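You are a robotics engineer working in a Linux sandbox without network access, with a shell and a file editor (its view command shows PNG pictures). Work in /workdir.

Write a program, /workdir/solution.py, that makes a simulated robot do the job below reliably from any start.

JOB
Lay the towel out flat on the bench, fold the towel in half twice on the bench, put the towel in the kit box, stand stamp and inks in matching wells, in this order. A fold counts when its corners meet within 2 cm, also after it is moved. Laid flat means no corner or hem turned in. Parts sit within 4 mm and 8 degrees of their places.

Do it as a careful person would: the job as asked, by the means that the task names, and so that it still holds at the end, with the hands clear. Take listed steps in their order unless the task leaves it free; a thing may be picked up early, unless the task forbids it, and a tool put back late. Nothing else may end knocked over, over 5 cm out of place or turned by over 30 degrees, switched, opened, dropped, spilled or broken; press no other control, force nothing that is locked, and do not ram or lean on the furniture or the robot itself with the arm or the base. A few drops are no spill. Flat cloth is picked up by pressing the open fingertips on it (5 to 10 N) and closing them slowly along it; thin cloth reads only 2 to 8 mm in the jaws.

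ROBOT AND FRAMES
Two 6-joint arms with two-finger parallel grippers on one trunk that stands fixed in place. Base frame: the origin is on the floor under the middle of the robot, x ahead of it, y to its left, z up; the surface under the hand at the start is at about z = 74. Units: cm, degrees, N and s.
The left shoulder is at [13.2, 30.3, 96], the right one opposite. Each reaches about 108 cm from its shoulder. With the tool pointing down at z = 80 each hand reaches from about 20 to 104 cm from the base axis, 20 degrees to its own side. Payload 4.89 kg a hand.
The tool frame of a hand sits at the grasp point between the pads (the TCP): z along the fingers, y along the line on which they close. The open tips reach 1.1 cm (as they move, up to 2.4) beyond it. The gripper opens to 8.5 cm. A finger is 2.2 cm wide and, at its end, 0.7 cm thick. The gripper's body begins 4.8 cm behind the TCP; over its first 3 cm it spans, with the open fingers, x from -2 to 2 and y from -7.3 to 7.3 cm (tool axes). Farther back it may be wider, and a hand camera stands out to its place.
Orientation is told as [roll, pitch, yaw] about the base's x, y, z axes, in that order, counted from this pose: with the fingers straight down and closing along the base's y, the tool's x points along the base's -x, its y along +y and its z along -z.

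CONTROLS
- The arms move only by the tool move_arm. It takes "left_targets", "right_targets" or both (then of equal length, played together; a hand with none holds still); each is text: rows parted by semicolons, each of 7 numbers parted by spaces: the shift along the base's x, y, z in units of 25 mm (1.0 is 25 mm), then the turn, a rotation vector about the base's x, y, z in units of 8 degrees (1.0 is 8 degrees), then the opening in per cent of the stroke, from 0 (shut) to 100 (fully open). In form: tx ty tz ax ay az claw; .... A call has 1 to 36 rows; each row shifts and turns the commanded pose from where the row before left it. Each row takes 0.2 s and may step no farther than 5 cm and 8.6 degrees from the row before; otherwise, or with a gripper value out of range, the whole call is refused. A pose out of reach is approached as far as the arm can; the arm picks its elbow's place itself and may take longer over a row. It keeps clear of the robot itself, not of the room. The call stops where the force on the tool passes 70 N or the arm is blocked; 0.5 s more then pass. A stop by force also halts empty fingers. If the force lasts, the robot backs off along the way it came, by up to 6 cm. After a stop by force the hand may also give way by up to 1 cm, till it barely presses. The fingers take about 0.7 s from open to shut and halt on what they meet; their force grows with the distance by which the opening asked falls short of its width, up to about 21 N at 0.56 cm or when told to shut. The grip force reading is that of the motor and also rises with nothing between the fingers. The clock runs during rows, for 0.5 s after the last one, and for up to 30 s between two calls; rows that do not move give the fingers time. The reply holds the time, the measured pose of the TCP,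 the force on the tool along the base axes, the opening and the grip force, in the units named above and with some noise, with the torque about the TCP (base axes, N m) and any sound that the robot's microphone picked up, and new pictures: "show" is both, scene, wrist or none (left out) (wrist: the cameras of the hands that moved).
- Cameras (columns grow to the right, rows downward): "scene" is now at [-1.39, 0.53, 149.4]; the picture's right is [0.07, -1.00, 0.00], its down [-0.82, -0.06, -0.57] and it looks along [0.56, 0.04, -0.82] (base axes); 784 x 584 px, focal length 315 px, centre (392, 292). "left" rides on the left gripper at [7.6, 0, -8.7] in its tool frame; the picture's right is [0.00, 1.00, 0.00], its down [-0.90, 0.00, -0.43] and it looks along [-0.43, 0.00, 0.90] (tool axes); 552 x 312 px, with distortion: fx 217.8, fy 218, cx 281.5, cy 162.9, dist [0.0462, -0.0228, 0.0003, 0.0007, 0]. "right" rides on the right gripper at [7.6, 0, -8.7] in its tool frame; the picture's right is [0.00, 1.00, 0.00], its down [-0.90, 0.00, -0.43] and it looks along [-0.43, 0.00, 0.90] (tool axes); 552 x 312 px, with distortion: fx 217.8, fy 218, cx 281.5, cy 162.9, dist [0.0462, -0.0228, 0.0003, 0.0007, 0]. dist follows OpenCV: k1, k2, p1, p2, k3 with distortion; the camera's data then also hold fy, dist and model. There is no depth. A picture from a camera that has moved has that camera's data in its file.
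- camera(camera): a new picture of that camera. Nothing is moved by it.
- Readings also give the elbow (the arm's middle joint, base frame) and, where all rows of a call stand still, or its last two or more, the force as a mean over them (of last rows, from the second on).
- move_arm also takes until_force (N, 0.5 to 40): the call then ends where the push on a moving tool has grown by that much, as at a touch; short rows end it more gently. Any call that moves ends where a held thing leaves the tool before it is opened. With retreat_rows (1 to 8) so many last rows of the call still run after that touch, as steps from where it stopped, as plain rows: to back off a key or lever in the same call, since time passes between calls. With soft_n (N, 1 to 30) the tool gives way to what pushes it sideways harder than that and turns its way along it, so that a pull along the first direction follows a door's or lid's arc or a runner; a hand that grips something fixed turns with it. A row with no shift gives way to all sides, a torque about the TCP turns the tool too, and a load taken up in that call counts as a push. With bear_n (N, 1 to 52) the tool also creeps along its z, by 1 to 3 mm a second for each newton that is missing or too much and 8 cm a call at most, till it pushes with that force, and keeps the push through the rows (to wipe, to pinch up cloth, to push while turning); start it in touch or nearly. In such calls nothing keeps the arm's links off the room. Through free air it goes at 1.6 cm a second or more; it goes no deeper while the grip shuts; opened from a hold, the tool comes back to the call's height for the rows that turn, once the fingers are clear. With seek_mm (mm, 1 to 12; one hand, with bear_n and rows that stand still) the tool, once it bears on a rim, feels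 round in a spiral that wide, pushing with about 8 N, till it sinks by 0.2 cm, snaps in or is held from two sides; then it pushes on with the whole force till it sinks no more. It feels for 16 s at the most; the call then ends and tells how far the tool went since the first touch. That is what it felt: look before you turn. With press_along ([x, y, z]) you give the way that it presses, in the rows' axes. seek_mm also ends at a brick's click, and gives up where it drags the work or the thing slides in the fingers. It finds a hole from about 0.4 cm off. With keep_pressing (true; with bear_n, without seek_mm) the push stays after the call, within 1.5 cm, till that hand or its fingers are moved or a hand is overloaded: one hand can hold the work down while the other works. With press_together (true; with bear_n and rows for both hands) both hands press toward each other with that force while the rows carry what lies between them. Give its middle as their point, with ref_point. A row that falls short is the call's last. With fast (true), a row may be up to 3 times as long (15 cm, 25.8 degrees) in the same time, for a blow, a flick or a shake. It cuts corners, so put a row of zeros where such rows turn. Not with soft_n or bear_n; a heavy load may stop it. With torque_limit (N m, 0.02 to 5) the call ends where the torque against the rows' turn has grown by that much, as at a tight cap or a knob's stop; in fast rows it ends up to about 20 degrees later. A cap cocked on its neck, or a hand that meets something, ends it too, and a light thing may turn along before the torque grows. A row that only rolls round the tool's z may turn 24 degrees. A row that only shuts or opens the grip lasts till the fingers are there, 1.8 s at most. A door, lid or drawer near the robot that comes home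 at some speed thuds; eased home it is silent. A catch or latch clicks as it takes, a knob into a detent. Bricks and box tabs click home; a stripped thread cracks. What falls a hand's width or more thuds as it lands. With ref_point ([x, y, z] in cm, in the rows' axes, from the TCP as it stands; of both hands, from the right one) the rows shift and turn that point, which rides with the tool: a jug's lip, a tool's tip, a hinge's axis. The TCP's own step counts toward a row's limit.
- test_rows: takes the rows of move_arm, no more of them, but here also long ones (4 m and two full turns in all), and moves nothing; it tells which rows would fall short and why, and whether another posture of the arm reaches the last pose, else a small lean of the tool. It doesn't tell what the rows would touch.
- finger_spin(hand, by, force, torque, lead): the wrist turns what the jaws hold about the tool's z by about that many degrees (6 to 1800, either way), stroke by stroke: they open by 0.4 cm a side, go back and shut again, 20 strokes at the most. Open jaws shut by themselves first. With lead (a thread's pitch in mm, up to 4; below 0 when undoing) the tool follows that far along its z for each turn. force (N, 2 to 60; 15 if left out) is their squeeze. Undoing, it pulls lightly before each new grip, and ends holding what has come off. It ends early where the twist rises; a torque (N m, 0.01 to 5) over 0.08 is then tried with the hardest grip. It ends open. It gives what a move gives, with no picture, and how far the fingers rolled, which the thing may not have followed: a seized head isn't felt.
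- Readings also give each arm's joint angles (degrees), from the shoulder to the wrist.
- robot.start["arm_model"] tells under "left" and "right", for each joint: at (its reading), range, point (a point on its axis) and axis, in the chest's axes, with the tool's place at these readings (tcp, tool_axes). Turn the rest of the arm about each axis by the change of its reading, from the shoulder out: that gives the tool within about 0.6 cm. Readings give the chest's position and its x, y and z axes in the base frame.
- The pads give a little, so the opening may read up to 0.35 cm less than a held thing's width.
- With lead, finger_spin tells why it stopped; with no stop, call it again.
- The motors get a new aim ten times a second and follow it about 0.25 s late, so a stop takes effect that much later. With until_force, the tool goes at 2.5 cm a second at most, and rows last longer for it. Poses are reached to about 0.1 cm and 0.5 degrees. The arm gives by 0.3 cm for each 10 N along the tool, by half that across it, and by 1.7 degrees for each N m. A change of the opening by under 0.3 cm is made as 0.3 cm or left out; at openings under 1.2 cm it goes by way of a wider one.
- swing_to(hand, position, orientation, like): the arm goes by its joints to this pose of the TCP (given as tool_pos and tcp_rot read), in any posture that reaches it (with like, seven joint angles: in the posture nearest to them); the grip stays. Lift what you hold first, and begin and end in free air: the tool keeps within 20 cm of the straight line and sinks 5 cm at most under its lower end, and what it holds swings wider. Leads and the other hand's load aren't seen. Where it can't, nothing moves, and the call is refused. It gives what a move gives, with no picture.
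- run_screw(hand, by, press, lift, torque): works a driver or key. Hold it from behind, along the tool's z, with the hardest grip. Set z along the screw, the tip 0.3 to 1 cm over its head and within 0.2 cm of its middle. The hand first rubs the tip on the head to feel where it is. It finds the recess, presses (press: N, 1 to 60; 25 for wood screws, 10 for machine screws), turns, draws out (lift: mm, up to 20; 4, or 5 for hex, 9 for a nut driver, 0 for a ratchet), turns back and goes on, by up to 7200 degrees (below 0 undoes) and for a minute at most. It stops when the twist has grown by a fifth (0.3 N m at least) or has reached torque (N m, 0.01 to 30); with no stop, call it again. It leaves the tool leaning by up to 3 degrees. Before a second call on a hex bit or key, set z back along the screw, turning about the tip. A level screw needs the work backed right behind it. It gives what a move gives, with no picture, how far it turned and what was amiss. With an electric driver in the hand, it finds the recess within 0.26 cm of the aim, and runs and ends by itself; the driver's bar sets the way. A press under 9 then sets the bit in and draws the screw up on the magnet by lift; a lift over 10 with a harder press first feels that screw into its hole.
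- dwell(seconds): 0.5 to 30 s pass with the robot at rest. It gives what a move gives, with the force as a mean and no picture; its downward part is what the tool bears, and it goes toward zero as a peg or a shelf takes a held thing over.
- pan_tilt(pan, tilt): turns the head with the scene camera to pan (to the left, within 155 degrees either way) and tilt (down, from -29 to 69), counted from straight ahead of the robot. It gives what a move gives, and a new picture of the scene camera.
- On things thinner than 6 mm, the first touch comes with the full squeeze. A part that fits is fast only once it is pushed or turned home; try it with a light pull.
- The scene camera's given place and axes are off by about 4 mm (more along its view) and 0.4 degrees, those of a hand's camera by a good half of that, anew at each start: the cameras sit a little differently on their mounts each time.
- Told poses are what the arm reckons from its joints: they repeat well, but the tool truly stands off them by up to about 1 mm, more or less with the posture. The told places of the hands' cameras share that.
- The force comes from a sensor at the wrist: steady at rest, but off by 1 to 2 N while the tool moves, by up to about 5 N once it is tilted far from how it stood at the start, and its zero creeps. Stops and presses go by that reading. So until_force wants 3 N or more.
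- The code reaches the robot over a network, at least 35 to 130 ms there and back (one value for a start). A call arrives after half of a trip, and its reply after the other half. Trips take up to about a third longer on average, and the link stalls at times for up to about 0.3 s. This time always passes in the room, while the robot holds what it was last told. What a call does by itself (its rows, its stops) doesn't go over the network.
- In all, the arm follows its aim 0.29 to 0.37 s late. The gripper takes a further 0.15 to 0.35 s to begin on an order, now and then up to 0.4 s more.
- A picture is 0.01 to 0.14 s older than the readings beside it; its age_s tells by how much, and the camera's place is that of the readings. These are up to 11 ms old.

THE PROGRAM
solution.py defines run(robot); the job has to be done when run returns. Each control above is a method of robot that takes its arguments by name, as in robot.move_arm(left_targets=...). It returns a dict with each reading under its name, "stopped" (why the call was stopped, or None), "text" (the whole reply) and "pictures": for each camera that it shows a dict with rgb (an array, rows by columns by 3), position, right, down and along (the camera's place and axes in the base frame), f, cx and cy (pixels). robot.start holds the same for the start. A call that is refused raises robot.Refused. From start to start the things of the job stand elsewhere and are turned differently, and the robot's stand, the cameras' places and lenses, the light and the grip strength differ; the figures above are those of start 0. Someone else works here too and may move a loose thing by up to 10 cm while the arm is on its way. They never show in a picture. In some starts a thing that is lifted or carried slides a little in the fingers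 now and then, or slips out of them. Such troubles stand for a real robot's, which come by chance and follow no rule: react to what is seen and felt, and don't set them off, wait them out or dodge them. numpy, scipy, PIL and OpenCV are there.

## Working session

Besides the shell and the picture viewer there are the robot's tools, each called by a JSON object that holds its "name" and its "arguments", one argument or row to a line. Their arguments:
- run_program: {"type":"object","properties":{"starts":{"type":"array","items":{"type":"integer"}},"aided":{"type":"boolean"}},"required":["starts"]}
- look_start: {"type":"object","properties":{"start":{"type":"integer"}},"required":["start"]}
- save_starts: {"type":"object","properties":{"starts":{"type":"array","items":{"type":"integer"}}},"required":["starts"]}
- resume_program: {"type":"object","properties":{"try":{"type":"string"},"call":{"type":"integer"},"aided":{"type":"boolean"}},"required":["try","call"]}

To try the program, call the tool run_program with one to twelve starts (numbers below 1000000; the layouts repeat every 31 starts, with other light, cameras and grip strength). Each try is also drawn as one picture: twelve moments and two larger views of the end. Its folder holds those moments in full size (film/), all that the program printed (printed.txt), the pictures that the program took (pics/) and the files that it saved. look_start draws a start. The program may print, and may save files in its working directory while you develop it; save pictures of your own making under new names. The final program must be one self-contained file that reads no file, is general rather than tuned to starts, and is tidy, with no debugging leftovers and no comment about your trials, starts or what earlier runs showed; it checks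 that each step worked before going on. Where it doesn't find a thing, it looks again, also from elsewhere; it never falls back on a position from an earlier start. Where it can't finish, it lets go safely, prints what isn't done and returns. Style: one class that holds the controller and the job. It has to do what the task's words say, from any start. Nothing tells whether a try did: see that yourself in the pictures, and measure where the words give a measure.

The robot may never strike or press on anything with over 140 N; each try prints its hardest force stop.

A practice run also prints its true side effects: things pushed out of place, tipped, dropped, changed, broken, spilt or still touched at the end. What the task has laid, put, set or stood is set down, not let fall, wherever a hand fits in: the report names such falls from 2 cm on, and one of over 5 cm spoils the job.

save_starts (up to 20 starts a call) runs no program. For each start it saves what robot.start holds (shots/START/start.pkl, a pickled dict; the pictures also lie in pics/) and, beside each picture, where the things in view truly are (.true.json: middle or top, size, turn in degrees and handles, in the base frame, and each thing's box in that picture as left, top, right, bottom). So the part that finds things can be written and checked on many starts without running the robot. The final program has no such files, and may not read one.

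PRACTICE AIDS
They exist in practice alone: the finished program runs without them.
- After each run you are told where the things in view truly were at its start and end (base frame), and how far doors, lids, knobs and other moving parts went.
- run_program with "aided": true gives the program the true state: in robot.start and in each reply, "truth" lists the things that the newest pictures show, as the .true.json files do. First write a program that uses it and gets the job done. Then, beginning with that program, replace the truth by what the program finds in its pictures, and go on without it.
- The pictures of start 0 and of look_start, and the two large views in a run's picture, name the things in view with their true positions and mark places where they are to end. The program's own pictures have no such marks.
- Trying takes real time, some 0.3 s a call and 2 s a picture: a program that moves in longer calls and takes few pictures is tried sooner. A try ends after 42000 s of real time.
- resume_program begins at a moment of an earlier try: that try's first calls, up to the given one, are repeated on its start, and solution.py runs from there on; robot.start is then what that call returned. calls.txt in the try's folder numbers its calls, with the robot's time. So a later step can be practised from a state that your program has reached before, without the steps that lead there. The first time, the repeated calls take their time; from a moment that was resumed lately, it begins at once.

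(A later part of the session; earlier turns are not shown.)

```bash
cd /workdir && cat src/55_smooth.py src/60_fold.py
```

```text
    # ------------------------------------------------------------------ smoothing

    def smooth_out(self, shape, tolerance):
        """Sweep out turned edges while that helps.  Gives the outline, and whether it is flat."""
        if not self.well_placed(shape) and self.slide(shape):
            shape = self.find_towel()
        totals = [np.inf, np.inf]
        while True:
            shape = self.scan(shape)
            if not self.lies_open(shape):
                return shape, False
            flaws = [flaw for flaw in self.flaws_of(shape) if flaw.size > 0.9]
            flat = all(flaw.size < tolerance for flaw in flaws)
            totals.append(sum(flaw.size for flaw in flaws))
            if not flaws or totals[-1] > 0.8 * totals[-2 if flat else -3]:
                return shape, flat
            self.iron(flaws)

    def well_placed(self, shape):
        """Whether an open towel lies clear on the bench, with room for the hands at its corners."""
        room = min(self.clearance(shape.outline).min(), self.on_bench(shape.outline).min() - 1)
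        return self.gap(shape.centre, self.site.centre) < 1.5 or (
            room > 1.0 and all(self.plan_pair(pair, -side) for side, pair in self.corners_of(shape).items()))

    def flaws_of(self, shape):
        """Where an open towel's corners and sides should end, which way, and how much they lack."""
        box = self.box_round(shape)
        lacks = np.maximum(np.tile([TOWEL_SHORT, TOWEL_LONG], 2) - box.sides - 0.6, 0)
        for i, (corner, size) in enumerate(zip(box.corners, box.missing)):
            along = self.unit(box.corners[i - 3] - corner)
            out = -self.leftward(along)
            crease = shape.outline[np.linalg.norm(shape.outline - corner, axis=1) < 1.1 * size + 0.1]
            yield SimpleNamespace(point=corner, size=size,
                                  out=self.unit(corner - crease.mean(axis=0) + 0.3 * (out - along)))
            way, notch = ((shape.outline - corner) @ np.column_stack([along, -out])).T
            lack = np.interp(way, [0, box.sides[i]], [lacks[i - 1], lacks[i - 3]])
            ends = np.linspace(5, box.sides[i] - 5, 3 + i % 2)
            for first, last in zip(ends, ends[1:]):
                own = (way > first) & (way < last) & (notch < 12)
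                worst = np.argmax(np.where(own, notch - 0.05 * abs(way - (first + last) / 2), -np.inf))
                yield SimpleNamespace(point=corner + way[worst] * along + lack[worst] * out, out=out,
                                      size=0.85 * (notch[worst] + lack[worst]))

    def pressings(self, hand, points):
        """The ways for the shut fingertips to go from point to point on the bench without turning."""
        now, heading = self.pose(hand)[3], self.heading(points[1] - points[0])
        lean = 1.05 * max((self.leaned(hand, self.at(point, BENCH_Z + 2, 0.0))[4:6] for point in points),
                          key=np.linalg.norm)
        for turn in (-90, 90, 0, 180):
            pose = self.unwound(hand, self.at(points[0], BENCH_Z, heading + turn, lean))
            pose[2] += abs(self.turn_of(pose).as_matrix()[2, :2]) @ FINGERTIP_HALVES
            last = self.shifted(pose, points[1] - points[0])
            if all(self.comfortable(hand, end, 0.4) and self.headroom(end, 0.0) > 0.6
                   for end in (pose, last)):
                yield SimpleNamespace(pose=pose, last=last,
                                      cost=(turn % 180 == 0) + abs(pose[3] - now) / 300)

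    def iron(self, flaws):
        """Share flaws out between the hands, and work on two at a time where there is room."""
        queues = {hand: [] for hand in HANDS}
        for flaw in flaws:
            leftish = (flaw.point - self.site.centre) @ self.site.left > 0
            for hand in HANDS if leftish else HANDS[::-1]:
                stands = list(self.ironing_stands(hand, flaw))
                if stands:
                    queues[hand].append(stands)
                    break
        while any(queues.values()):
            options = {hand: queue[0] for hand, queue in queues.items() if queue}
            stands = self.cheapest(options, STROKE) or self.cheapest(dict([options.popitem()]), STROKE)
            self.iron_at(stands)
            for hand in stands:
                queues[hand].pop(0)

    def ironing_stands(self, hand, flaw):
        """The poses in which a hand's wide open fingers straddle a turned edge."""
        crease, behind = flaw.point - flaw.size * flaw.out, max(3.7 - flaw.size, flaw.size - 1.2)
        for swing in (0, 20, -20, 38, -38):
            out = self.toward(self.heading(flaw.out) + swing)
            for pose in self.stances(hand, crease - behind * out, out, 0.0, 6.0):
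                cost = abs(swing) + np.hypot(*pose[4:6]) + abs(pose[3] - self.pose(hand)[3]) / 30
                yield SimpleNamespace(pose=pose, out=out, cost=cost, flaw=flaw)

    def iron_at(self, stands):
        """Pin the cloth with one finger, and sweep it outward with the other."""
        roll = self.roll_over(-HOVER, 1.2)
        self.touch_down({hand: stand.pose - [*3.0 * stand.out, 0, 0, *roll * stand.out]
                         for hand, stand in stands.items()}, dict.fromkeys(stands, 1.2))
        self.stroke({hand: stand.out for hand, stand in stands.items()}, 7.2, 5, (1, 8, 4), -HOVER)
        self.lift(stands, 7, step=1.5, opening=STROKE)

    def slide(self, shape):
        """Press on both ends of the open towel and slide it onto the site.  False if it can't."""
        corners = self.box_round(shape).corners
        middle, left = corners.mean(axis=0), self.unit([1, 1, -1, -1] @ corners)
        leading = np.sign((self.site.centre - middle) @ self.site.ahead)
        for lead, half in product((9 * leading, 0, -9 * leading), (18, 13)):
            places = {hand: [middle - lead * self.leftward(left) + SIDE[hand] * half * left,
                             self.on_site(lead, SIDE[hand] * half)] for hand in HANDS}
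            stands = self.cheapest({hand: list(self.pressings(hand, places[hand])) for hand in HANDS}, 0.0)
            if stands:
                self.travel({hand: self.raised(stand.pose, 0.9) for hand, stand in stands.items()},
                            over=BENCH_Z + 8, opening=0.0)
                self.play({hand: self.pose(hand) + np.outer([0, 1, 1], stand.last - stand.pose)
                           for hand, stand in stands.items()}, [4, 13, 1], bear_n=4, press_along=[0, 0, -1])
                self.lift(HANDS, 7)
                self.laid = [self.on_site(*np.array([-self.leftward(left), left]) @ (place - middle))
                             for place in self.laid]
                self.towel_near = self.site.centre
                return True
        return False

    # ------------------------------------------------------------------ folding

    def inspect(self, long, short, tolerance):
        """The outline of the folded towel, which has to be a clean rectangle of this size."""
        shape = self.find_towel(20 + 0.68 * long)
        if min(max(self.misfit(shape, *size)) for size in permutations((long, short))) > tolerance:
            raise RuntimeError("the towel's corners don't meet")
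        return shape

    def fold_lengthwise(self, shape):
        """Draw the towel nearer by its near hem, and lay that hem, taut, on the far one."""
        corners = self.corners_of(shape)
        grips, goals = self.plan_pair(corners[NEAR], FAR), corners[FAR]
        if grips is None:
            raise RuntimeError("the towel's corners are out of reach")
        grips = self.take(grips)
        self.carry({hand: [self.shifted(self.pose(hand), 2 * goal.ahead, BENCH_Z + 5.5)]
                    for hand, goal in goals.items()}, step=2.0)
        span = self.tauten(TOWEL_LONG + 0.5, dict.fromkeys(HANDS, 0.5))
        curled = max(HANDS, key=self.width)
        askew = -SIDE[curled] * max(span - TOWEL_LONG + 2 * INSET, 0) / 2

        def follow(profile):
            left = self.unit(goals["left"].point - goals["right"].point)
            ahead, paths = -self.leftward(left), {}
            for hand, grip in grips.items():
                inset = INSET - 0.6 * (hand == curled)
                place = ((goals["left"].point + goals["right"].point) / 2 - inset * ahead
                         + (askew + SIDE[hand] * span / 2) * left)
                out = self.toward(self.heading(ahead) + SIDE[hand] * FOLD_SLANT)
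                yaw = grip.last_yaw + self.wrap(self.heading(out) + 90 - grip.last_yaw, 180)
                last = self.laying_pose(hand, place, BENCH_Z + 1.2, yaw, out)
                paths[hand] = [self.at(place - (1 - share) * (TOWEL_SHORT - 2 * INSET) * ahead, BENCH_Z + height,
                                       yaw if share > 0.6 else yaw + (1 - share) * (grip.pose[3] - yaw),
                                       last[4:6] * (share > 0.6)) for share, height in profile]
            self.carry(paths, step=2.0)

        hem = np.linspace(*(corner.point for corner in corners[NEAR].values()), 12)
        drag = 15 + np.clip(min(shape.centre[0] - 78, self.elbow_room(hem).min() - 1), 0, 7)
        for goal in goals.values():
            goal.point = goal.point - drag * self.site.ahead
        for profile in (FOLD_RISE + FOLD_TOP, FOLD_TOP):
            follow(profile)
            for hand, goal in goals.items():
                goal.point = self.sight(goal, [self.picture(hand)])
        follow(FOLD_FALL)
        doubled = [goal for hand, goal in goals.items() if self.width(hand) > DOUBLED]
        self.release_corners(grips["left"].tip.hem)
        self.towel_near = np.mean([goal.point - PAD_SHORT / 2 * goal.ahead for goal in goals.values()], axis=0)
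        self.iron(doubled)

    def sight(self, corner, pictures):
        """Where the two edges of a corner meet, now that the towel has been drawn along."""
        shape = self.silhouette(pictures, corner.point, 13, 0.07)
        tip, axes = self.same_tip(shape, corner, 7.0).point, np.array([corner.aside, corner.ahead])
        local = (shape.outline[~shape.cut] - tip) @ axes.T
        for axis, (beyond, along) in zip(axes, (local.T, local.T[::-1])):
            edge = beyond[(abs(beyond) < 2.2) & (abs(along + 4.5) < 2.2)]
            tip = tip + np.median(np.append(edge, 0.0)) * axis
        return tip

    def end_hold(self, corners, out, bite, layers, later):
        """Grips on an end of the folded towel, each hand by one of its corners; or None.

        The wrists stay free for the place and the turn that come `later`.
        """
        left, options = self.unit(corners["left"] - corners["right"]), {}
        roll, (place, turn) = self.roll_over(layers * LAYER, bite + 0.8), later
        for hand, corner in corners.items():
            middle, base = corner - SIDE[hand] * INSET * left - (bite - 0.8) / 2 * out, self.arms[hand].base[:2]
            turns = np.array([0, turn + self.heading(middle - base) - self.heading(place - base)])
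            options[hand] = [SimpleNamespace(pose=pose, out=out, bite=bite, cost=(np.hypot(*pose[4:6]) / 20) ** 2,
                                             shut=pose + [*-(bite + 0.8) / 2 * out, 0, 0, *roll * out])
                             for pose in self.stances(hand, middle, out, roll, bite + 0.8, (1, -1))
                             if abs(self.posture(hand, pose).twist + turns).max() < WRIST_RANGE - 18]
        grips = self.cheapest(options, bite + 0.8)
        return grips and SimpleNamespace(grips=grips, out=out, bite=bite, turn=turn, layers=layers,
                                         middle=sum(corners.values()) / 2 - bite * out,
                                         cost=sum(grip.cost for grip in grips.values()))

    def side_by_side(self, hold, point, z, turn=0.0, lean=0.0):
        """Options that put a held end's middle at a point, leaning as nearly as wished; or None."""
        spin, options = np.array([self.toward(turn), self.toward(turn + 90)]), {}
        for hand, grip in hold.grips.items():
            wish = self.at(point + (grip.shut[:2] - hold.middle) @ spin, z, grip.shut[3] + turn,
                           grip.shut[4:6] @ spin + lean)
            options[hand] = list(self.leanings(hand, self.leaned(hand, wish) if z > BENCH_Z + 10 else wish))
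        return self.cheapest(options, 2.0)

    def leanings(self, hand, wish):
        """The ways to hold the fingertips where they are wished, clear of bench and trunk."""
        for by in product(range(-40, 41, 8), repeat=2):
            pose = wish + [0, 0, 0, 0, *by]
            if np.hypot(*pose[4:6]) < 54 + pose[2] - BENCH_Z and self.comfortable(hand, pose, 0.7):
                joints = self.posture(hand, pose)
                if joints.corner[2] > BENCH_Z + 14 and joints.knuckle[0] > 27 and self.headroom(pose, 2.0) > 0.6:
                    yield SimpleNamespace(pose=pose, cost=(np.hypot(*by) / 20) ** 2)

    def pair_poses(self, *placing):
        chosen = self.side_by_side(*placing)
        if chosen is None:
            raise RuntimeError("the hands have no room beside each other")
        return {hand: option.pose for hand, option in chosen.items()}

    def take_end(self, hold):
        """Pinch an end.  If a hand hasn't got all its layers, let go again and give False."""
        self.pinch(hold.grips, hold.layers * LAYER)
        if min(map(self.width, HANDS)) > self.least[hold.layers]:
            return True
        self.release_end([*(hold.bite + 0.5) * hold.out, 0.0])
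        return False

    def release_end(self, back):
        """Open both hands, draw them back off the cloth, and part them."""
        self.set_jaws(HANDS, max(map(self.width, HANDS)) + 1.2)
        poses = {hand: self.pose(hand) + [*back, 0, 0, 0] for hand in HANDS}
        self.move({hand: [pose, self.shifted(pose, z=BENCH_Z + 9), self.shifted(pose, (0, 14 * SIDE[hand]), BENCH_Z + 12)]
                   for hand, pose in poses.items()}, step=2.0)

    def crosswise_plans(self, shape, bite):
        """The ways to take either end of the strip, draw it along, and lay it on the other end."""
        corners = self.corners_of(shape)
        for end, side in product(HANDS, (FAR, NEAR)):
            moving, lying = ({"left": corners[side][own].point, "right": corners[-side][own].point}
                             for own in (end, OTHER[end]))
            lifted, goal = corners[FAR][end], corners[FAR][OTHER[end]]
            out = self.unit(lifted.point - goal.point)
            hold = self.end_hold(moving, out, bite, 2, (shape.centre, 0.0))
            for drag in range(0, 37, 6) if hold else ():
                drawn = {hand: point + drag * out for hand, point in lying.items()}
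                if self.elbow_room(np.linspace(*drawn.values(), 5) + PAD_LONG * out).min() < 2.0:
                    break
                offset = hold.middle + 2 * bite * out - lifted.point
                again = self.boxing_hold(drawn.values(), -out, bite)
                laid = again and self.side_by_side(hold, goal.point + drag * out + offset, BENCH_Z + 2, 0, 44 * out)
                if laid:
                    cost = hold.cost + again.cost + sum(option.cost for option in laid.values()) + drag / 15
                    yield SimpleNamespace(hold=hold, offset=offset, cost=cost,
                                          goal=self.changed(goal, point=goal.point + drag * out))

    def fold_crosswise(self, tolerance):
        """Fold the strip end over end.  Gives the way from the new crease to the open end."""
        for bite in self.bites2:
            shape = self.scan(self.inspect(TOWEL_LONG, PAD_SHORT, tolerance))
            plan = min(self.crosswise_plans(shape, bite), key=lambda plan: plan.cost, default=None)
            if plan and self.take_end(plan.hold):
                self.turn_over(plan.hold, plan.goal, plan.offset)
                return -plan.hold.out
        raise RuntimeError("the end of the folded towel could not be pinched")

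    def turn_over(self, hold, goal, offset):
        """Lift the strip's end, see where the other end has got to, and lay the one on the other."""
        way = TOWEL_LONG - 2 * hold.bite
        scale = way / (TOWEL_SHORT - 2 * INSET)

        def follow(profile):
            stops = [self.pair_poses(hold, goal.point + offset + (1 - share) * way * hold.out,
                                     BENCH_Z + max(scale * height, 2.0), 0,
                                     np.interp(share, (0.6, 0.9), (0, 44)) * hold.out)
                     for share, height in profile]
            self.carry({hand: [stop[hand] for stop in stops] for hand in HANDS}, step=2.0)

        for profile in (FOLD_RISE[1:] + FOLD_TOP, FOLD_TOP):
            follow(profile)
            goal.point = self.sight(goal, list(map(self.picture, HANDS)))
        follow(FOLD_FALL)
        self.release_end([*-(hold.bite + 0.5) * hold.out, 0.3])
        self.towel_near = goal.point + offset + (PAD_LONG / 2 - hold.bite) * hold.out

    # ------------------------------------------------------------------ into the box

    def boxing_hold(self, corners, out, bite):
        """The best hold on the open end of the twice folded towel; or None."""
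        across = self.heading(self.box.across * np.sign(self.box.across[1]))
        holds = [self.end_hold({"left": left, "right": right}, out, bite, 4,
                               (self.box.bay, self.wrap(across - self.heading(left - right))))
                 for left, right in permutations(corners)]
        return min(filter(None, holds), key=lambda hold: hold.cost, default=None)

    def box_towel(self, way, tolerance):
        """Lay the folded towel in the bay by its open end, so that its corners can't shift."""
        for bite in self.bites4:
            self.find_box()
            self.mark_obstacles()
            corners = sorted(self.box_round(self.inspect(PAD_LONG, PAD_SHORT, tolerance)).corners, key=way.dot)
            hold = self.boxing_hold(corners[2:], self.unit(np.dot([-1, -1, 1, 1], corners)), bite)
            if hold and self.take_end(hold):
                self.lower_into_bay(hold)
                self.find_box()
                shape = self.inspect(PAD_LONG, PAD_SHORT, tolerance + 1.5)
                if self.depth_in_bay(shape.outline).min() < -1.0:
                    raise RuntimeError("the towel hangs over the wall of the box")
                return
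        raise RuntimeError("the folded towel could not be picked up")

    def lower_into_bay(self, hold):
        """Carry the hanging towel to one end of the bay, and lay it down toward the other."""
        way = self.box.along * np.copysign(1, self.box.along[0] * (50 - self.box.bay[0]))
        drop = PAD_LONG - hold.bite
        entry, goal = self.box.bay - 14.0 * way, self.box.bay + (12.4 - hold.bite) * way
        stops = [self.pair_poses(hold, hold.middle + share * (entry - hold.middle), BENCH_Z + drop + 8,
                                 share * hold.turn) for share in np.linspace(0, 1, 5)]
        self.carry({hand: [stop[hand] for stop in stops] for hand in HANDS}, step=2.5, ease=4)
        stops = [self.pair_poses(hold, entry + share * (goal - entry), TRAY_Z + 1.7 + height * drop, hold.turn,
                                 -36 * share * way) for share, height in BAY_FALL]
        self.carry({hand: [stop[hand] for stop in stops] for hand in HANDS}, step=1.5, ease=3)
        self.release_end([*0.6 * hold.bite * way, 0.8 * hold.bite])
        self.towel_near = self.box.bay
```

```bash
cd /workdir && cat src/40_towel_see.py && sed -n '/def box_towel/,$p' tmp/src_038/60_fold.py && cat dev/x.py dev/gaps.py
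```

```text
    # ------------------------------------------------------------------ seeing the towel

    def cloth_layers(self, picture):
        """The picture repainted in three layers: what is not wood, what surely is, and the stripes."""
        rgb = cv2.GaussianBlur(picture.rgb, (0, 0), 0.9)
        warmth = self.warmth(rgb)
        calm = cv2.GaussianBlur(warmth, (0, 0), 1.0)
        wood = ndimage.binary_erosion(calm > WOOD_WARMTH - 0.11)
        seeds = np.int32(wood + 2 * ndimage.binary_erosion(calm < WOOD_WARMTH - 0.28))
        relief = np.dstack([100 + 350 * warmth, 120 * np.log(rgb[..., 2] + 30) - 430, 0 * warmth])
        labels = cv2.watershed(np.uint8(np.clip(relief, 0, 255)), seeds)[1:-1, 1:-1]
        cloth = np.pad((labels == 2) + 0.5 * (labels < 0), 1, mode="edge")
        layers = np.float32(np.dstack([cloth, wood, np.log(picture.rgb[..., 0] + 10)]))
        return self.changed(picture, rgb=layers)

    def silhouette(self, pictures, near, half, cell):
        """The towel's outline from above, and where it runs out of sight; None if it isn't seen."""
        grid = self.grid_around(near, half, cell, BENCH_Z + 0.25)
        inside = self.on_bench(grid.points)
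        cloth, weights, weave = 0.0, 0.0, 0.0
        for picture in pictures:
            layers, valid = self.sample(self.cloth_layers(picture), grid.points)
            top = np.uint8(inside > 3.5)
            wood = cv2.findNonZero(np.uint8(valid & (layers[..., 1] > 0.5) & (inside > -4)))
            if wood is not None:
                cv2.fillConvexPoly(top, cv2.convexHull(wood), 1)
            ray = grid.points - picture.position
            weight = valid * ray[..., 2] ** 4 / (ray ** 2).sum(axis=2) ** 4
            cloth += weight * layers[..., 0] * top
            weights += weight
            weave += weight * self.weave_of(layers, cell)
        mask = ndimage.binary_fill_holes(self.largest(self.tidied(cloth > 0.5 * weights, 1, 1)))
        area = mask.sum() * cell ** 2
        if area < 0.7 * half:
            return None
        contour = max(cv2.findContours(np.uint8(mask), cv2.RETR_EXTERNAL, cv2.CHAIN_APPROX_NONE)[0],
                      key=len)[:, 0, ::-1]
        outline = self.evened(grid.origin + cell * contour)
        unseen = np.pad(weights[1:-1, 1:-1] == 0, 1, constant_values=True)
        unseen = np.float32(ndimage.binary_dilation(unseen, iterations=4))
        return SimpleNamespace(outline=outline, cut=self.read(grid, unseen, outline) > 0, area=area,
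                               centre=grid.points[mask][:, :2].mean(axis=0), grid=grid,
                               pictures=pictures,
                               weave=ndimage.gaussian_filter(weave, 1.5 / cell))

    def weave_of(self, layers, cell):
        """Which way the stripes run, as complex numbers whose phase is four times their angle."""
        slope = np.dstack(np.gradient(cv2.GaussianBlur(layers[..., 2], (0, 0), 0.2 / cell))) @ [1, 1j]
        within = cv2.erode(np.uint8(layers[..., 0] > 0.5), self.disc(round(0.9 / cell)))
        return within * abs(slope) * np.exp(4j * np.angle(slope))

    def runs_with_weave(self, shape, start, end):
        """Near 1 if the stripes beside a line follow it all the way, as by an uncovered hem."""
        line, aside = np.linspace(start, end, 24)[3:-3], self.leftward(self.unit(end - start))
        weave = self.read(shape.grid, shape.weave, [line + 2.5 * aside, line - 2.5 * aside])
        agreement = weave * np.exp(-4j * np.radians(self.heading(end - start)))
        return float((agreement.real / (abs(weave) + 0.03 * abs(weave).max() + 1e-30)).mean(axis=1).max())

    @staticmethod
    def evened(contour):
        """A closed contour, smoothed, running anticlockwise in even steps."""
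        if cv2.contourArea(np.float32(contour), oriented=True) < 0:
            contour = contour[::-1]
        contour = ndimage.gaussian_filter1d(contour, 1.0, axis=0, mode="wrap")
        contour = np.vstack([contour, contour[0]])
        way = np.concatenate([[0], np.cumsum(np.linalg.norm(np.diff(contour, axis=0), axis=1))])
        steps = np.arange(0, way[-1], OUTLINE_STEP)
        return np.column_stack([np.interp(steps, way, column) for column in contour.T])

    def tips_of(self, shape):
        """The points of an outline, each with its outward way and how like a corner it is."""
        def arms(length):
            count = round(length / OUTLINE_STEP)
            return (self.unit(np.roll(shape.outline, sign * count, axis=0) - shape.outline)
                    for sign in (1, -1))

        def angles(length):
            back, on = arms(length)
            return np.degrees(np.arctan2(*back.T[::-1]) - np.arctan2(*on.T[::-1])) % 360

        angle = (angles(1.4) + angles(3.0)) / 2
        out = self.unit(np.subtract(*arms(3.0)) @ [[0, 1], [-1, 0]])
        span = round(5 / OUTLINE_STEP)
        peaks = ((angle == ndimage.minimum_filter1d(angle, span, mode="wrap")) & (angle < 160)
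                 & ~ndimage.maximum_filter1d(shape.cut, span, mode="wrap"))
        return [SimpleNamespace(point=shape.outline[i], out=out[i], angle=angle[i], hem=None,
                                blunt=np.clip((0.6 * angle[i] + 0.4 * wide - 100) / 25, 0, 3))
                for i, wide in zip(np.flatnonzero(peaks), angles(8.0)[peaks])]

    def look_at(self, target, distance, yaws=(-90, 0, 90)):
        """A picture of a place on the bench, by the left hand unless that is far from it."""
        spans = {hand: self.gap(target, self.arms[hand].base) for hand in HANDS}
        hand = "left" if 30 < spans["left"] < max(85, spans["right"] + 8) else "right"
        self.travel({hand: self.viewpoint(hand, target, distance, yaws)}, opening=STROKE)
        return self.picture(hand)

    def find_towel(self, distance=52):
        """The whole outline of the towel, from as many pictures as that takes."""
        near = self.towel_near
        for _ in range(2):
            pictures, target = [], near + [0.0, (distance - 36) / 2]
            for _ in range(4):
                pictures.append(self.look_at(target, distance))
                shape = self.silhouette(pictures, near, 55, 0.15)
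                if shape is None or shape.cut.sum() < 4:
                    break
                hidden = shape.outline[shape.cut]
                worst = max(hidden, key=lambda p: min(self.gap(p, one.position) for one in pictures))
                target = 0.7 * worst + 0.3 * shape.centre
            if shape is not None:
                self.towel_near = shape.centre
                return shape
            near = self.map_room().towel
        raise RuntimeError("the towel was not found")

    def overhead(self, hand, point, height):
        """The pose whose camera stands straight above a point, or as nearly as the arm allows."""
        outward = self.unit(point - self.arms[hand].base[:2])
        for strain in range(50):
            pose = self.at(point, 0.0, self.site.angle - 90 * SIDE[hand], 3 * min(strain, 12) * outward)
            pose[:3] = np.append(point - max(strain - 12, 0) * outward, BENCH_Z + height)
            pose[:3] -= self.turn_of(pose).apply(CAMERA_MOUNT)
            if self.posture(hand, pose).spare > 1.2:
                break
        return pose

    def scan(self, shape):
        """An outline seen anew from above its corners, where raised cloth can't hide a gap."""
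        pictures, hands_at = [], self.pose("left")[:2] + self.pose("right")[:2]
        for pair in sorted(self.corners_of(shape).values(),
                           key=lambda pair: self.gap(pair["left"].point + pair["right"].point, hands_at)):
            self.travel({hand: self.overhead(hand, corner.point + corner.aside, 25)
                         for hand, corner in pair.items()}, opening=STROKE)
            pictures += map(self.picture, HANDS)
        seen = self.silhouette(pictures, shape.centre, 40, 0.1)
        if seen and not seen.cut.any():
            return seen
        shape = self.find_towel()
        return self.silhouette(pictures + shape.pictures, shape.centre, 40, 0.1) or shape

    def box_round(self, shape):
        """The rectangle along an outline's sides, anticlockwise from far left, and its flaws."""
        outline = shape.outline
        rough = self.evened_corners(cv2.boxPoints(cv2.minAreaRect(np.float32(outline))))
        sides = []
        for start, end in zip(rough, np.roll(rough, -1, axis=0)):
            along = self.unit(end - start)
            way, depth = ((outline - start) @ np.column_stack([along, self.leftward(along)])).T
            own = outline[(way > 3) & (way < self.gap(start, end) - 3) & (depth < depth.max() / 2)]
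            if len(own) < 10:
                return None
            sides.append(cv2.fitLine(np.float32(own), cv2.DIST_HUBER, 0.2, 0.01, 0.01).reshape(2, 2))
        corners = np.array([self.crossing(sides[i - 1], sides[i]) for i in range(4)])
        far_left = (corners - shape.centre) @ (self.site.ahead + 0.6 * self.site.left)
        corners = np.roll(corners, -far_left.argmax(), axis=0)
        strays = [cv2.pointPolygonTest(np.float32(corners), tuple(point), True) for point in outline]
        return SimpleNamespace(
            corners=corners, sides=np.linalg.norm(np.roll(corners, -1, axis=0) - corners, axis=1),
            missing=np.array([np.linalg.norm(outline - corner, axis=1).min() for corner in corners]),
            stray=np.abs(strays).max())

    @staticmethod
    def evened_corners(corners):
        return corners if cv2.contourArea(corners, oriented=True) > 0 else corners[::-1]

    @staticmethod
    def crossing(first, second):
        """Where two lines, each a direction and a point, meet."""
        way = np.linalg.lstsq(np.column_stack([first[0], -second[0]]), second[1] - first[1],
                              rcond=None)[0]
        return np.array(first[1] + way[0] * first[0], float)

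    def corners_of(self, shape):
        """The corners of the rectangle round an outline, as tips by side and by hand."""
        box, corners = self.box_round(shape), {NEAR: {}, FAR: {}}
        if box is None:
            raise RuntimeError("the towel has lost its shape")
        for rank, (side, hand) in enumerate(((FAR, "left"), (NEAR, "left"),
                                             (NEAR, "right"), (FAR, "right"))):
            before, point, after = box.corners[(rank + np.arange(-1, 2)) % 4]
            aside, ahead = self.unit(point - np.roll([before, after], rank, axis=0))
            corners[side][hand] = SimpleNamespace(point=point, aside=aside, ahead=ahead,
                                                  out=self.unit(aside + ahead), hem=None,
                                                  size=box.missing[rank])
        return corners

    def misfit(self, shape, deep, wide):
        """How far an outline is from a rectangle of this size on the site: in sides, in corners."""
        box = self.box_round(shape)
        if box is None:
            return np.inf, np.inf
        return abs(box.sides - [deep, wide, deep, wide]).max(), max(box.stray, box.missing.max())

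    def box_towel(self, heading, tolerance):
        """Slide the towel behind the box, then draw it by its crease over the wall into the bay.

        It never hangs free, so its layers stay as they are.
        """
        bites = CREASE_BITES
        for _ in range(8):
            self.find_box()
            placing = self.placing(self.inspect(PAD_LONG, PAD_SHORT, tolerance), heading)
            ready, heading = self.ready_placing(placing[2]), placing[2]
            plan = self.plan_entry(placing, bites[0])
            if plan is None or self.gap(placing, ready) > 2.5 or abs(heading - ready[2]) > 7:
                heading = self.shove(self.route(placing, ready))
            elif self.take_edge(plan.grip, 0.14):
                return self.draw_in(plan, tolerance)
            else:
                bites = np.roll(bites, -1)
        raise RuntimeError("the towel could not be brought to the box")

    def placing(self, shape, heading):
        """Middle (x, y) and heading of the folded towel, which heads roughly this way."""
        corners = self.box_round(shape).corners
        sides = np.roll(corners, -1, axis=0) - corners
        turns = [self.wrap(self.heading(way) - heading) for way in sides - np.roll(sides, 2, axis=0)]
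        return np.append(corners.mean(axis=0), heading + min(turns, key=abs))

    def ready_placing(self, heading):
        """Where the towel has to lie, crease toward the box, for a hand to draw it in."""
        away = self.box.along * np.sign(self.box.along @ self.box.bay)
        heading += self.wrap(self.heading(-away) - heading)
        for gap, aside in product((7.5, 8.5, 6.5, 5.0, 3.5), (0, -2, 2, -4, 4)):
            middle = self.box.bay + (BOX_HALF + gap + PAD_LONG / 2) * away + aside * self.box.across
            if all(self.plan_entry(np.append(middle + error * away, heading), 2.0)
                   for error in (0.5, -0.5)):
                return np.append(middle, heading)
        raise RuntimeError("no hand reaches behind the box")

    def plan_entry(self, placing, bite):
        """A grip on the crease, and the pose in which it is laid in the bay; or None."""
        out = self.toward(placing[2])
        inward = self.box.along * np.sign(self.box.along @ out)
        goal = self.box.bay + (PAD_LONG / 2 - bite - 2.2) * inward
        grips = [self.edge_grip(hand, placing[:2] + PAD_LONG / 2 * out, out, bite, 4 * LAYER)
                 for hand in HANDS]
        plans = []
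        for grip, slope in product(filter(None, grips), (25, 15, 5, -5)):
            yaw = grip.pose[3] + self.wrap(self.heading(inward) - placing[2])
            last = self.at(goal, TRAY_Z + 1.5, yaw, -slope * inward)
            if self.workable(grip.hand, last, 1.6):
                plans.append(SimpleNamespace(grip=grip, last=last, inward=inward,
                                             cost=3 * np.hypot(*grip.pose[4:6]) - slope))
        return min(plans, key=lambda plan: plan.cost, default=None)

    def route(self, start, goal):
        """Placings that lead the folded towel to a goal, round whatever stands in between."""
        def cost(route):
            ahead = self.toward(route[:, 2]).T
            rim = route[:, None, :2] + RIM * [PAD_LONG, PAD_SHORT] @ np.stack(
                [ahead, self.leftward(ahead.T).T], axis=1)
            margin = np.minimum(self.clearance(rim), self.on_bench(rim)).min(axis=1)
            span = np.min([np.linalg.norm(route[:, :2] + 7 * ahead - arm.base[:2], axis=1)
                           for arm in self.arms.values()], axis=0)
            return (5 * np.maximum(3 - margin, 0).sum() + max(span.max(), 90)
                    + 0.2 * np.linalg.norm(np.diff(rim, axis=0), axis=2).mean(axis=1).sum())

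        vias = [(start + goal) / 2 + [x, y, share * (goal[2] - start[2])] for x, y, share
                in product(range(-6, 31, 3), range(-24, 25, 6), (0, -0.5, -0.25, 0.25, 0.5))]
        return min((np.vstack([np.linspace(start, via, 7), np.linspace(via, goal, 7)[1:]])
                    for via in vias), key=cost)

    def plan_shove(self, route):
        """The hand, and its poses, that follow most of a route without shifting on the towel."""
        best = SimpleNamespace(merit=-np.inf)
        for lean, forward, turn, hand in product((0, 15, -15, 27, -27, 38, -38), (0, 4, 7.5),
                                                 range(0, 360, 30), HANDS):
            strain = abs(lean) / 14 + forward / 10
            if (len(route) - strain > best.merit
                    and forward + 4.4 * abs(np.sin(np.radians(turn))) < 10):
                poses = (self.at(placing[:2] + forward * self.toward(placing[2]), BENCH_Z + 1.5,
                                 placing[2] + turn, lean * self.toward(placing[2] + turn))
                         for placing in route)
                poses = list(takewhile(lambda pose: self.workable(hand, pose, 8.0), poses))
                twists = [self.posture(hand, pose).twist for pose in poses]
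                if (len(poses) > 1 and len(poses) - strain > best.merit
                        and abs(np.diff(twists)).max() < 90):
                    best = SimpleNamespace(merit=len(poses) - strain, hand=hand, poses=poses)
        if best.merit == -np.inf:
            raise RuntimeError("no hand can slide the towel")
        return best.hand, best.poses

    def shove(self, route):
        """Press two spread fingertips on the towel and slide it.  Gives its new heading."""
        hand, poses = self.plan_shove(route)
        self.make_way(hand, poses)
        self.touch_down({hand: poses[0]}, {hand: 8.0})
        z = self.pose(hand)[2]
        self.move({hand: [self.shifted(pose, z=z) for pose in poses[1:]]}, step=1.5, bear_n=5)
        self.lift([hand], 9)
        reached = min(range(len(poses)), key=lambda i: np.linalg.norm(
            np.append(poses[i][:2] - self.pose(hand)[:2], self.wrap(poses[i][3] - self.pose(hand)[3]) / 5)))
        self.towel_near = route[reached, :2]
        return route[reached, 2]

    def draw_in(self, plan, tolerance):
        """Draw the pinched towel over the wall, lay it in the bay, and see that it lies there."""
        hand, start = plan.grip.hand, self.pose(plan.grip.hand)
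        path = [self.at(start[:2] + plan.inward, BENCH_Z + 7, start[3], -25 * plan.inward),
                self.shifted(plan.last, -3 * plan.inward, BENCH_Z + 6), plan.last]
        self.make_way(hand, path)
        self.carry({hand: path}, step=1.2, ease=3)
        self.release({hand: plan.inward}, draw=1.4)
        self.towel_near = self.box.bay
        self.find_box()
        shape = self.inspect(PAD_LONG, PAD_SHORT, tolerance + 1.5)
        if self.depth_in_bay(shape.outline).min() < -1.0:
            raise RuntimeError("the towel hangs over the wall of the box")

@guarded
def run(j):
    j.survey(); log('>> @site',j.site.centre,j.site.angle); k0=int(j.box.centre[0]/5+j.box.centre[1]/5); j.least={2:.2,4:.25}
    for k in range(5):
        j.phase=''; shape=j.lay_flat(); j.bites2,j.bites4=(((3.0,4.0,4.6),(3.4,4.4)),((3.8,4.6),(4.2,5.0)),((4.6,4.0),(5.0,5.6)))[(k+k0)%3]; log('>> FLAT',j.n,round(j.state['time']),'bites',j.bites2[0],j.bites4[0])
        try:
            j.phase='f1'; j.fold_lengthwise(shape)
            j.phase='f2'; h=j.fold_crosswise(3.5)
            j.phase='bx'; j.box_towel(h,4); log('>> BOXED',j.n,round(j.state['time']))
        except RuntimeError as e:
            log('>> ERR',j.n,str(e)[:100]); j.phase=''; j.put_down()
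        j.laid=[]; j.phase=''
        try:
            shape=j.find_towel()
            if shape.area<.6*TOWEL_AREA: j.fetch(shape)
        except RuntimeError: j.put_down()
class Late(Exception): pass
_ft=Dev.find_towel
def _limited(self,*a):
    if self.state['time']>(1050 if self.phase else 800): raise Late()
    return _ft(self,*a)
Dev.find_towel=_limited
Dev.limit=1100
Dev.smooth_out=lambda j,s,t:KitJob.smooth_out(j,s,t if j.state['time']<330 else 2.4)
def _carry(j,paths,**k):
    KitJob.carry(j,paths,**k)
    if j.phase=='bx': j.picture('scene'); gaps(j,'bx.mv')
Dev.carry=_carry
def after(name,tag,look=False):
    f=getattr(Dev,name)
    def wrapper(self,*a,**k):
        hands=a[0] if isinstance(a[0] if a else 0,dict) else HANDS
        if self.phase and name.startswith('release'):
            for h in hands: self.call('camera',camera=h)
            gaps(self,self.phase+'.hold'); log('>> w',*[(h[0],self.width(h),0) for h in hands])
        r=f(self,*a,**k)
        if self.phase:
            if look:
                for h in hands: self.call('camera',camera=h)
            gaps(self,self.phase+'.'+tag)
            if name=='find_towel':
                b=self.box_round(r); b and log('>> BOX',self.n,b.sides,b.missing,round(b.stray,1))
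            if name=='pinch': log('>> w',*[(h[0],self.width(h),float(g.bite),round(np.hypot(*g.pose[4:6]))) for h,g in a[0].items()])
            if name=='sight' and 'towel' in self.truth:
                K=np.array(self.truth['towel']['own_corners'])[:,:2]-r; log('>> SIGHT',self.n,r1(r-a[0].point),[r1([k@a[0].aside,k@a[0].ahead]) for k in K if np.linalg.norm(k)<5])
        return r
    setattr(Dev,name,wrapper)
Dev.phase=''
after('release','rel',False); after('release_end','rel',False); after('find_towel','see'); after('pinch','pin',True)
after('iron_at','br',True); after('sight','top')
```

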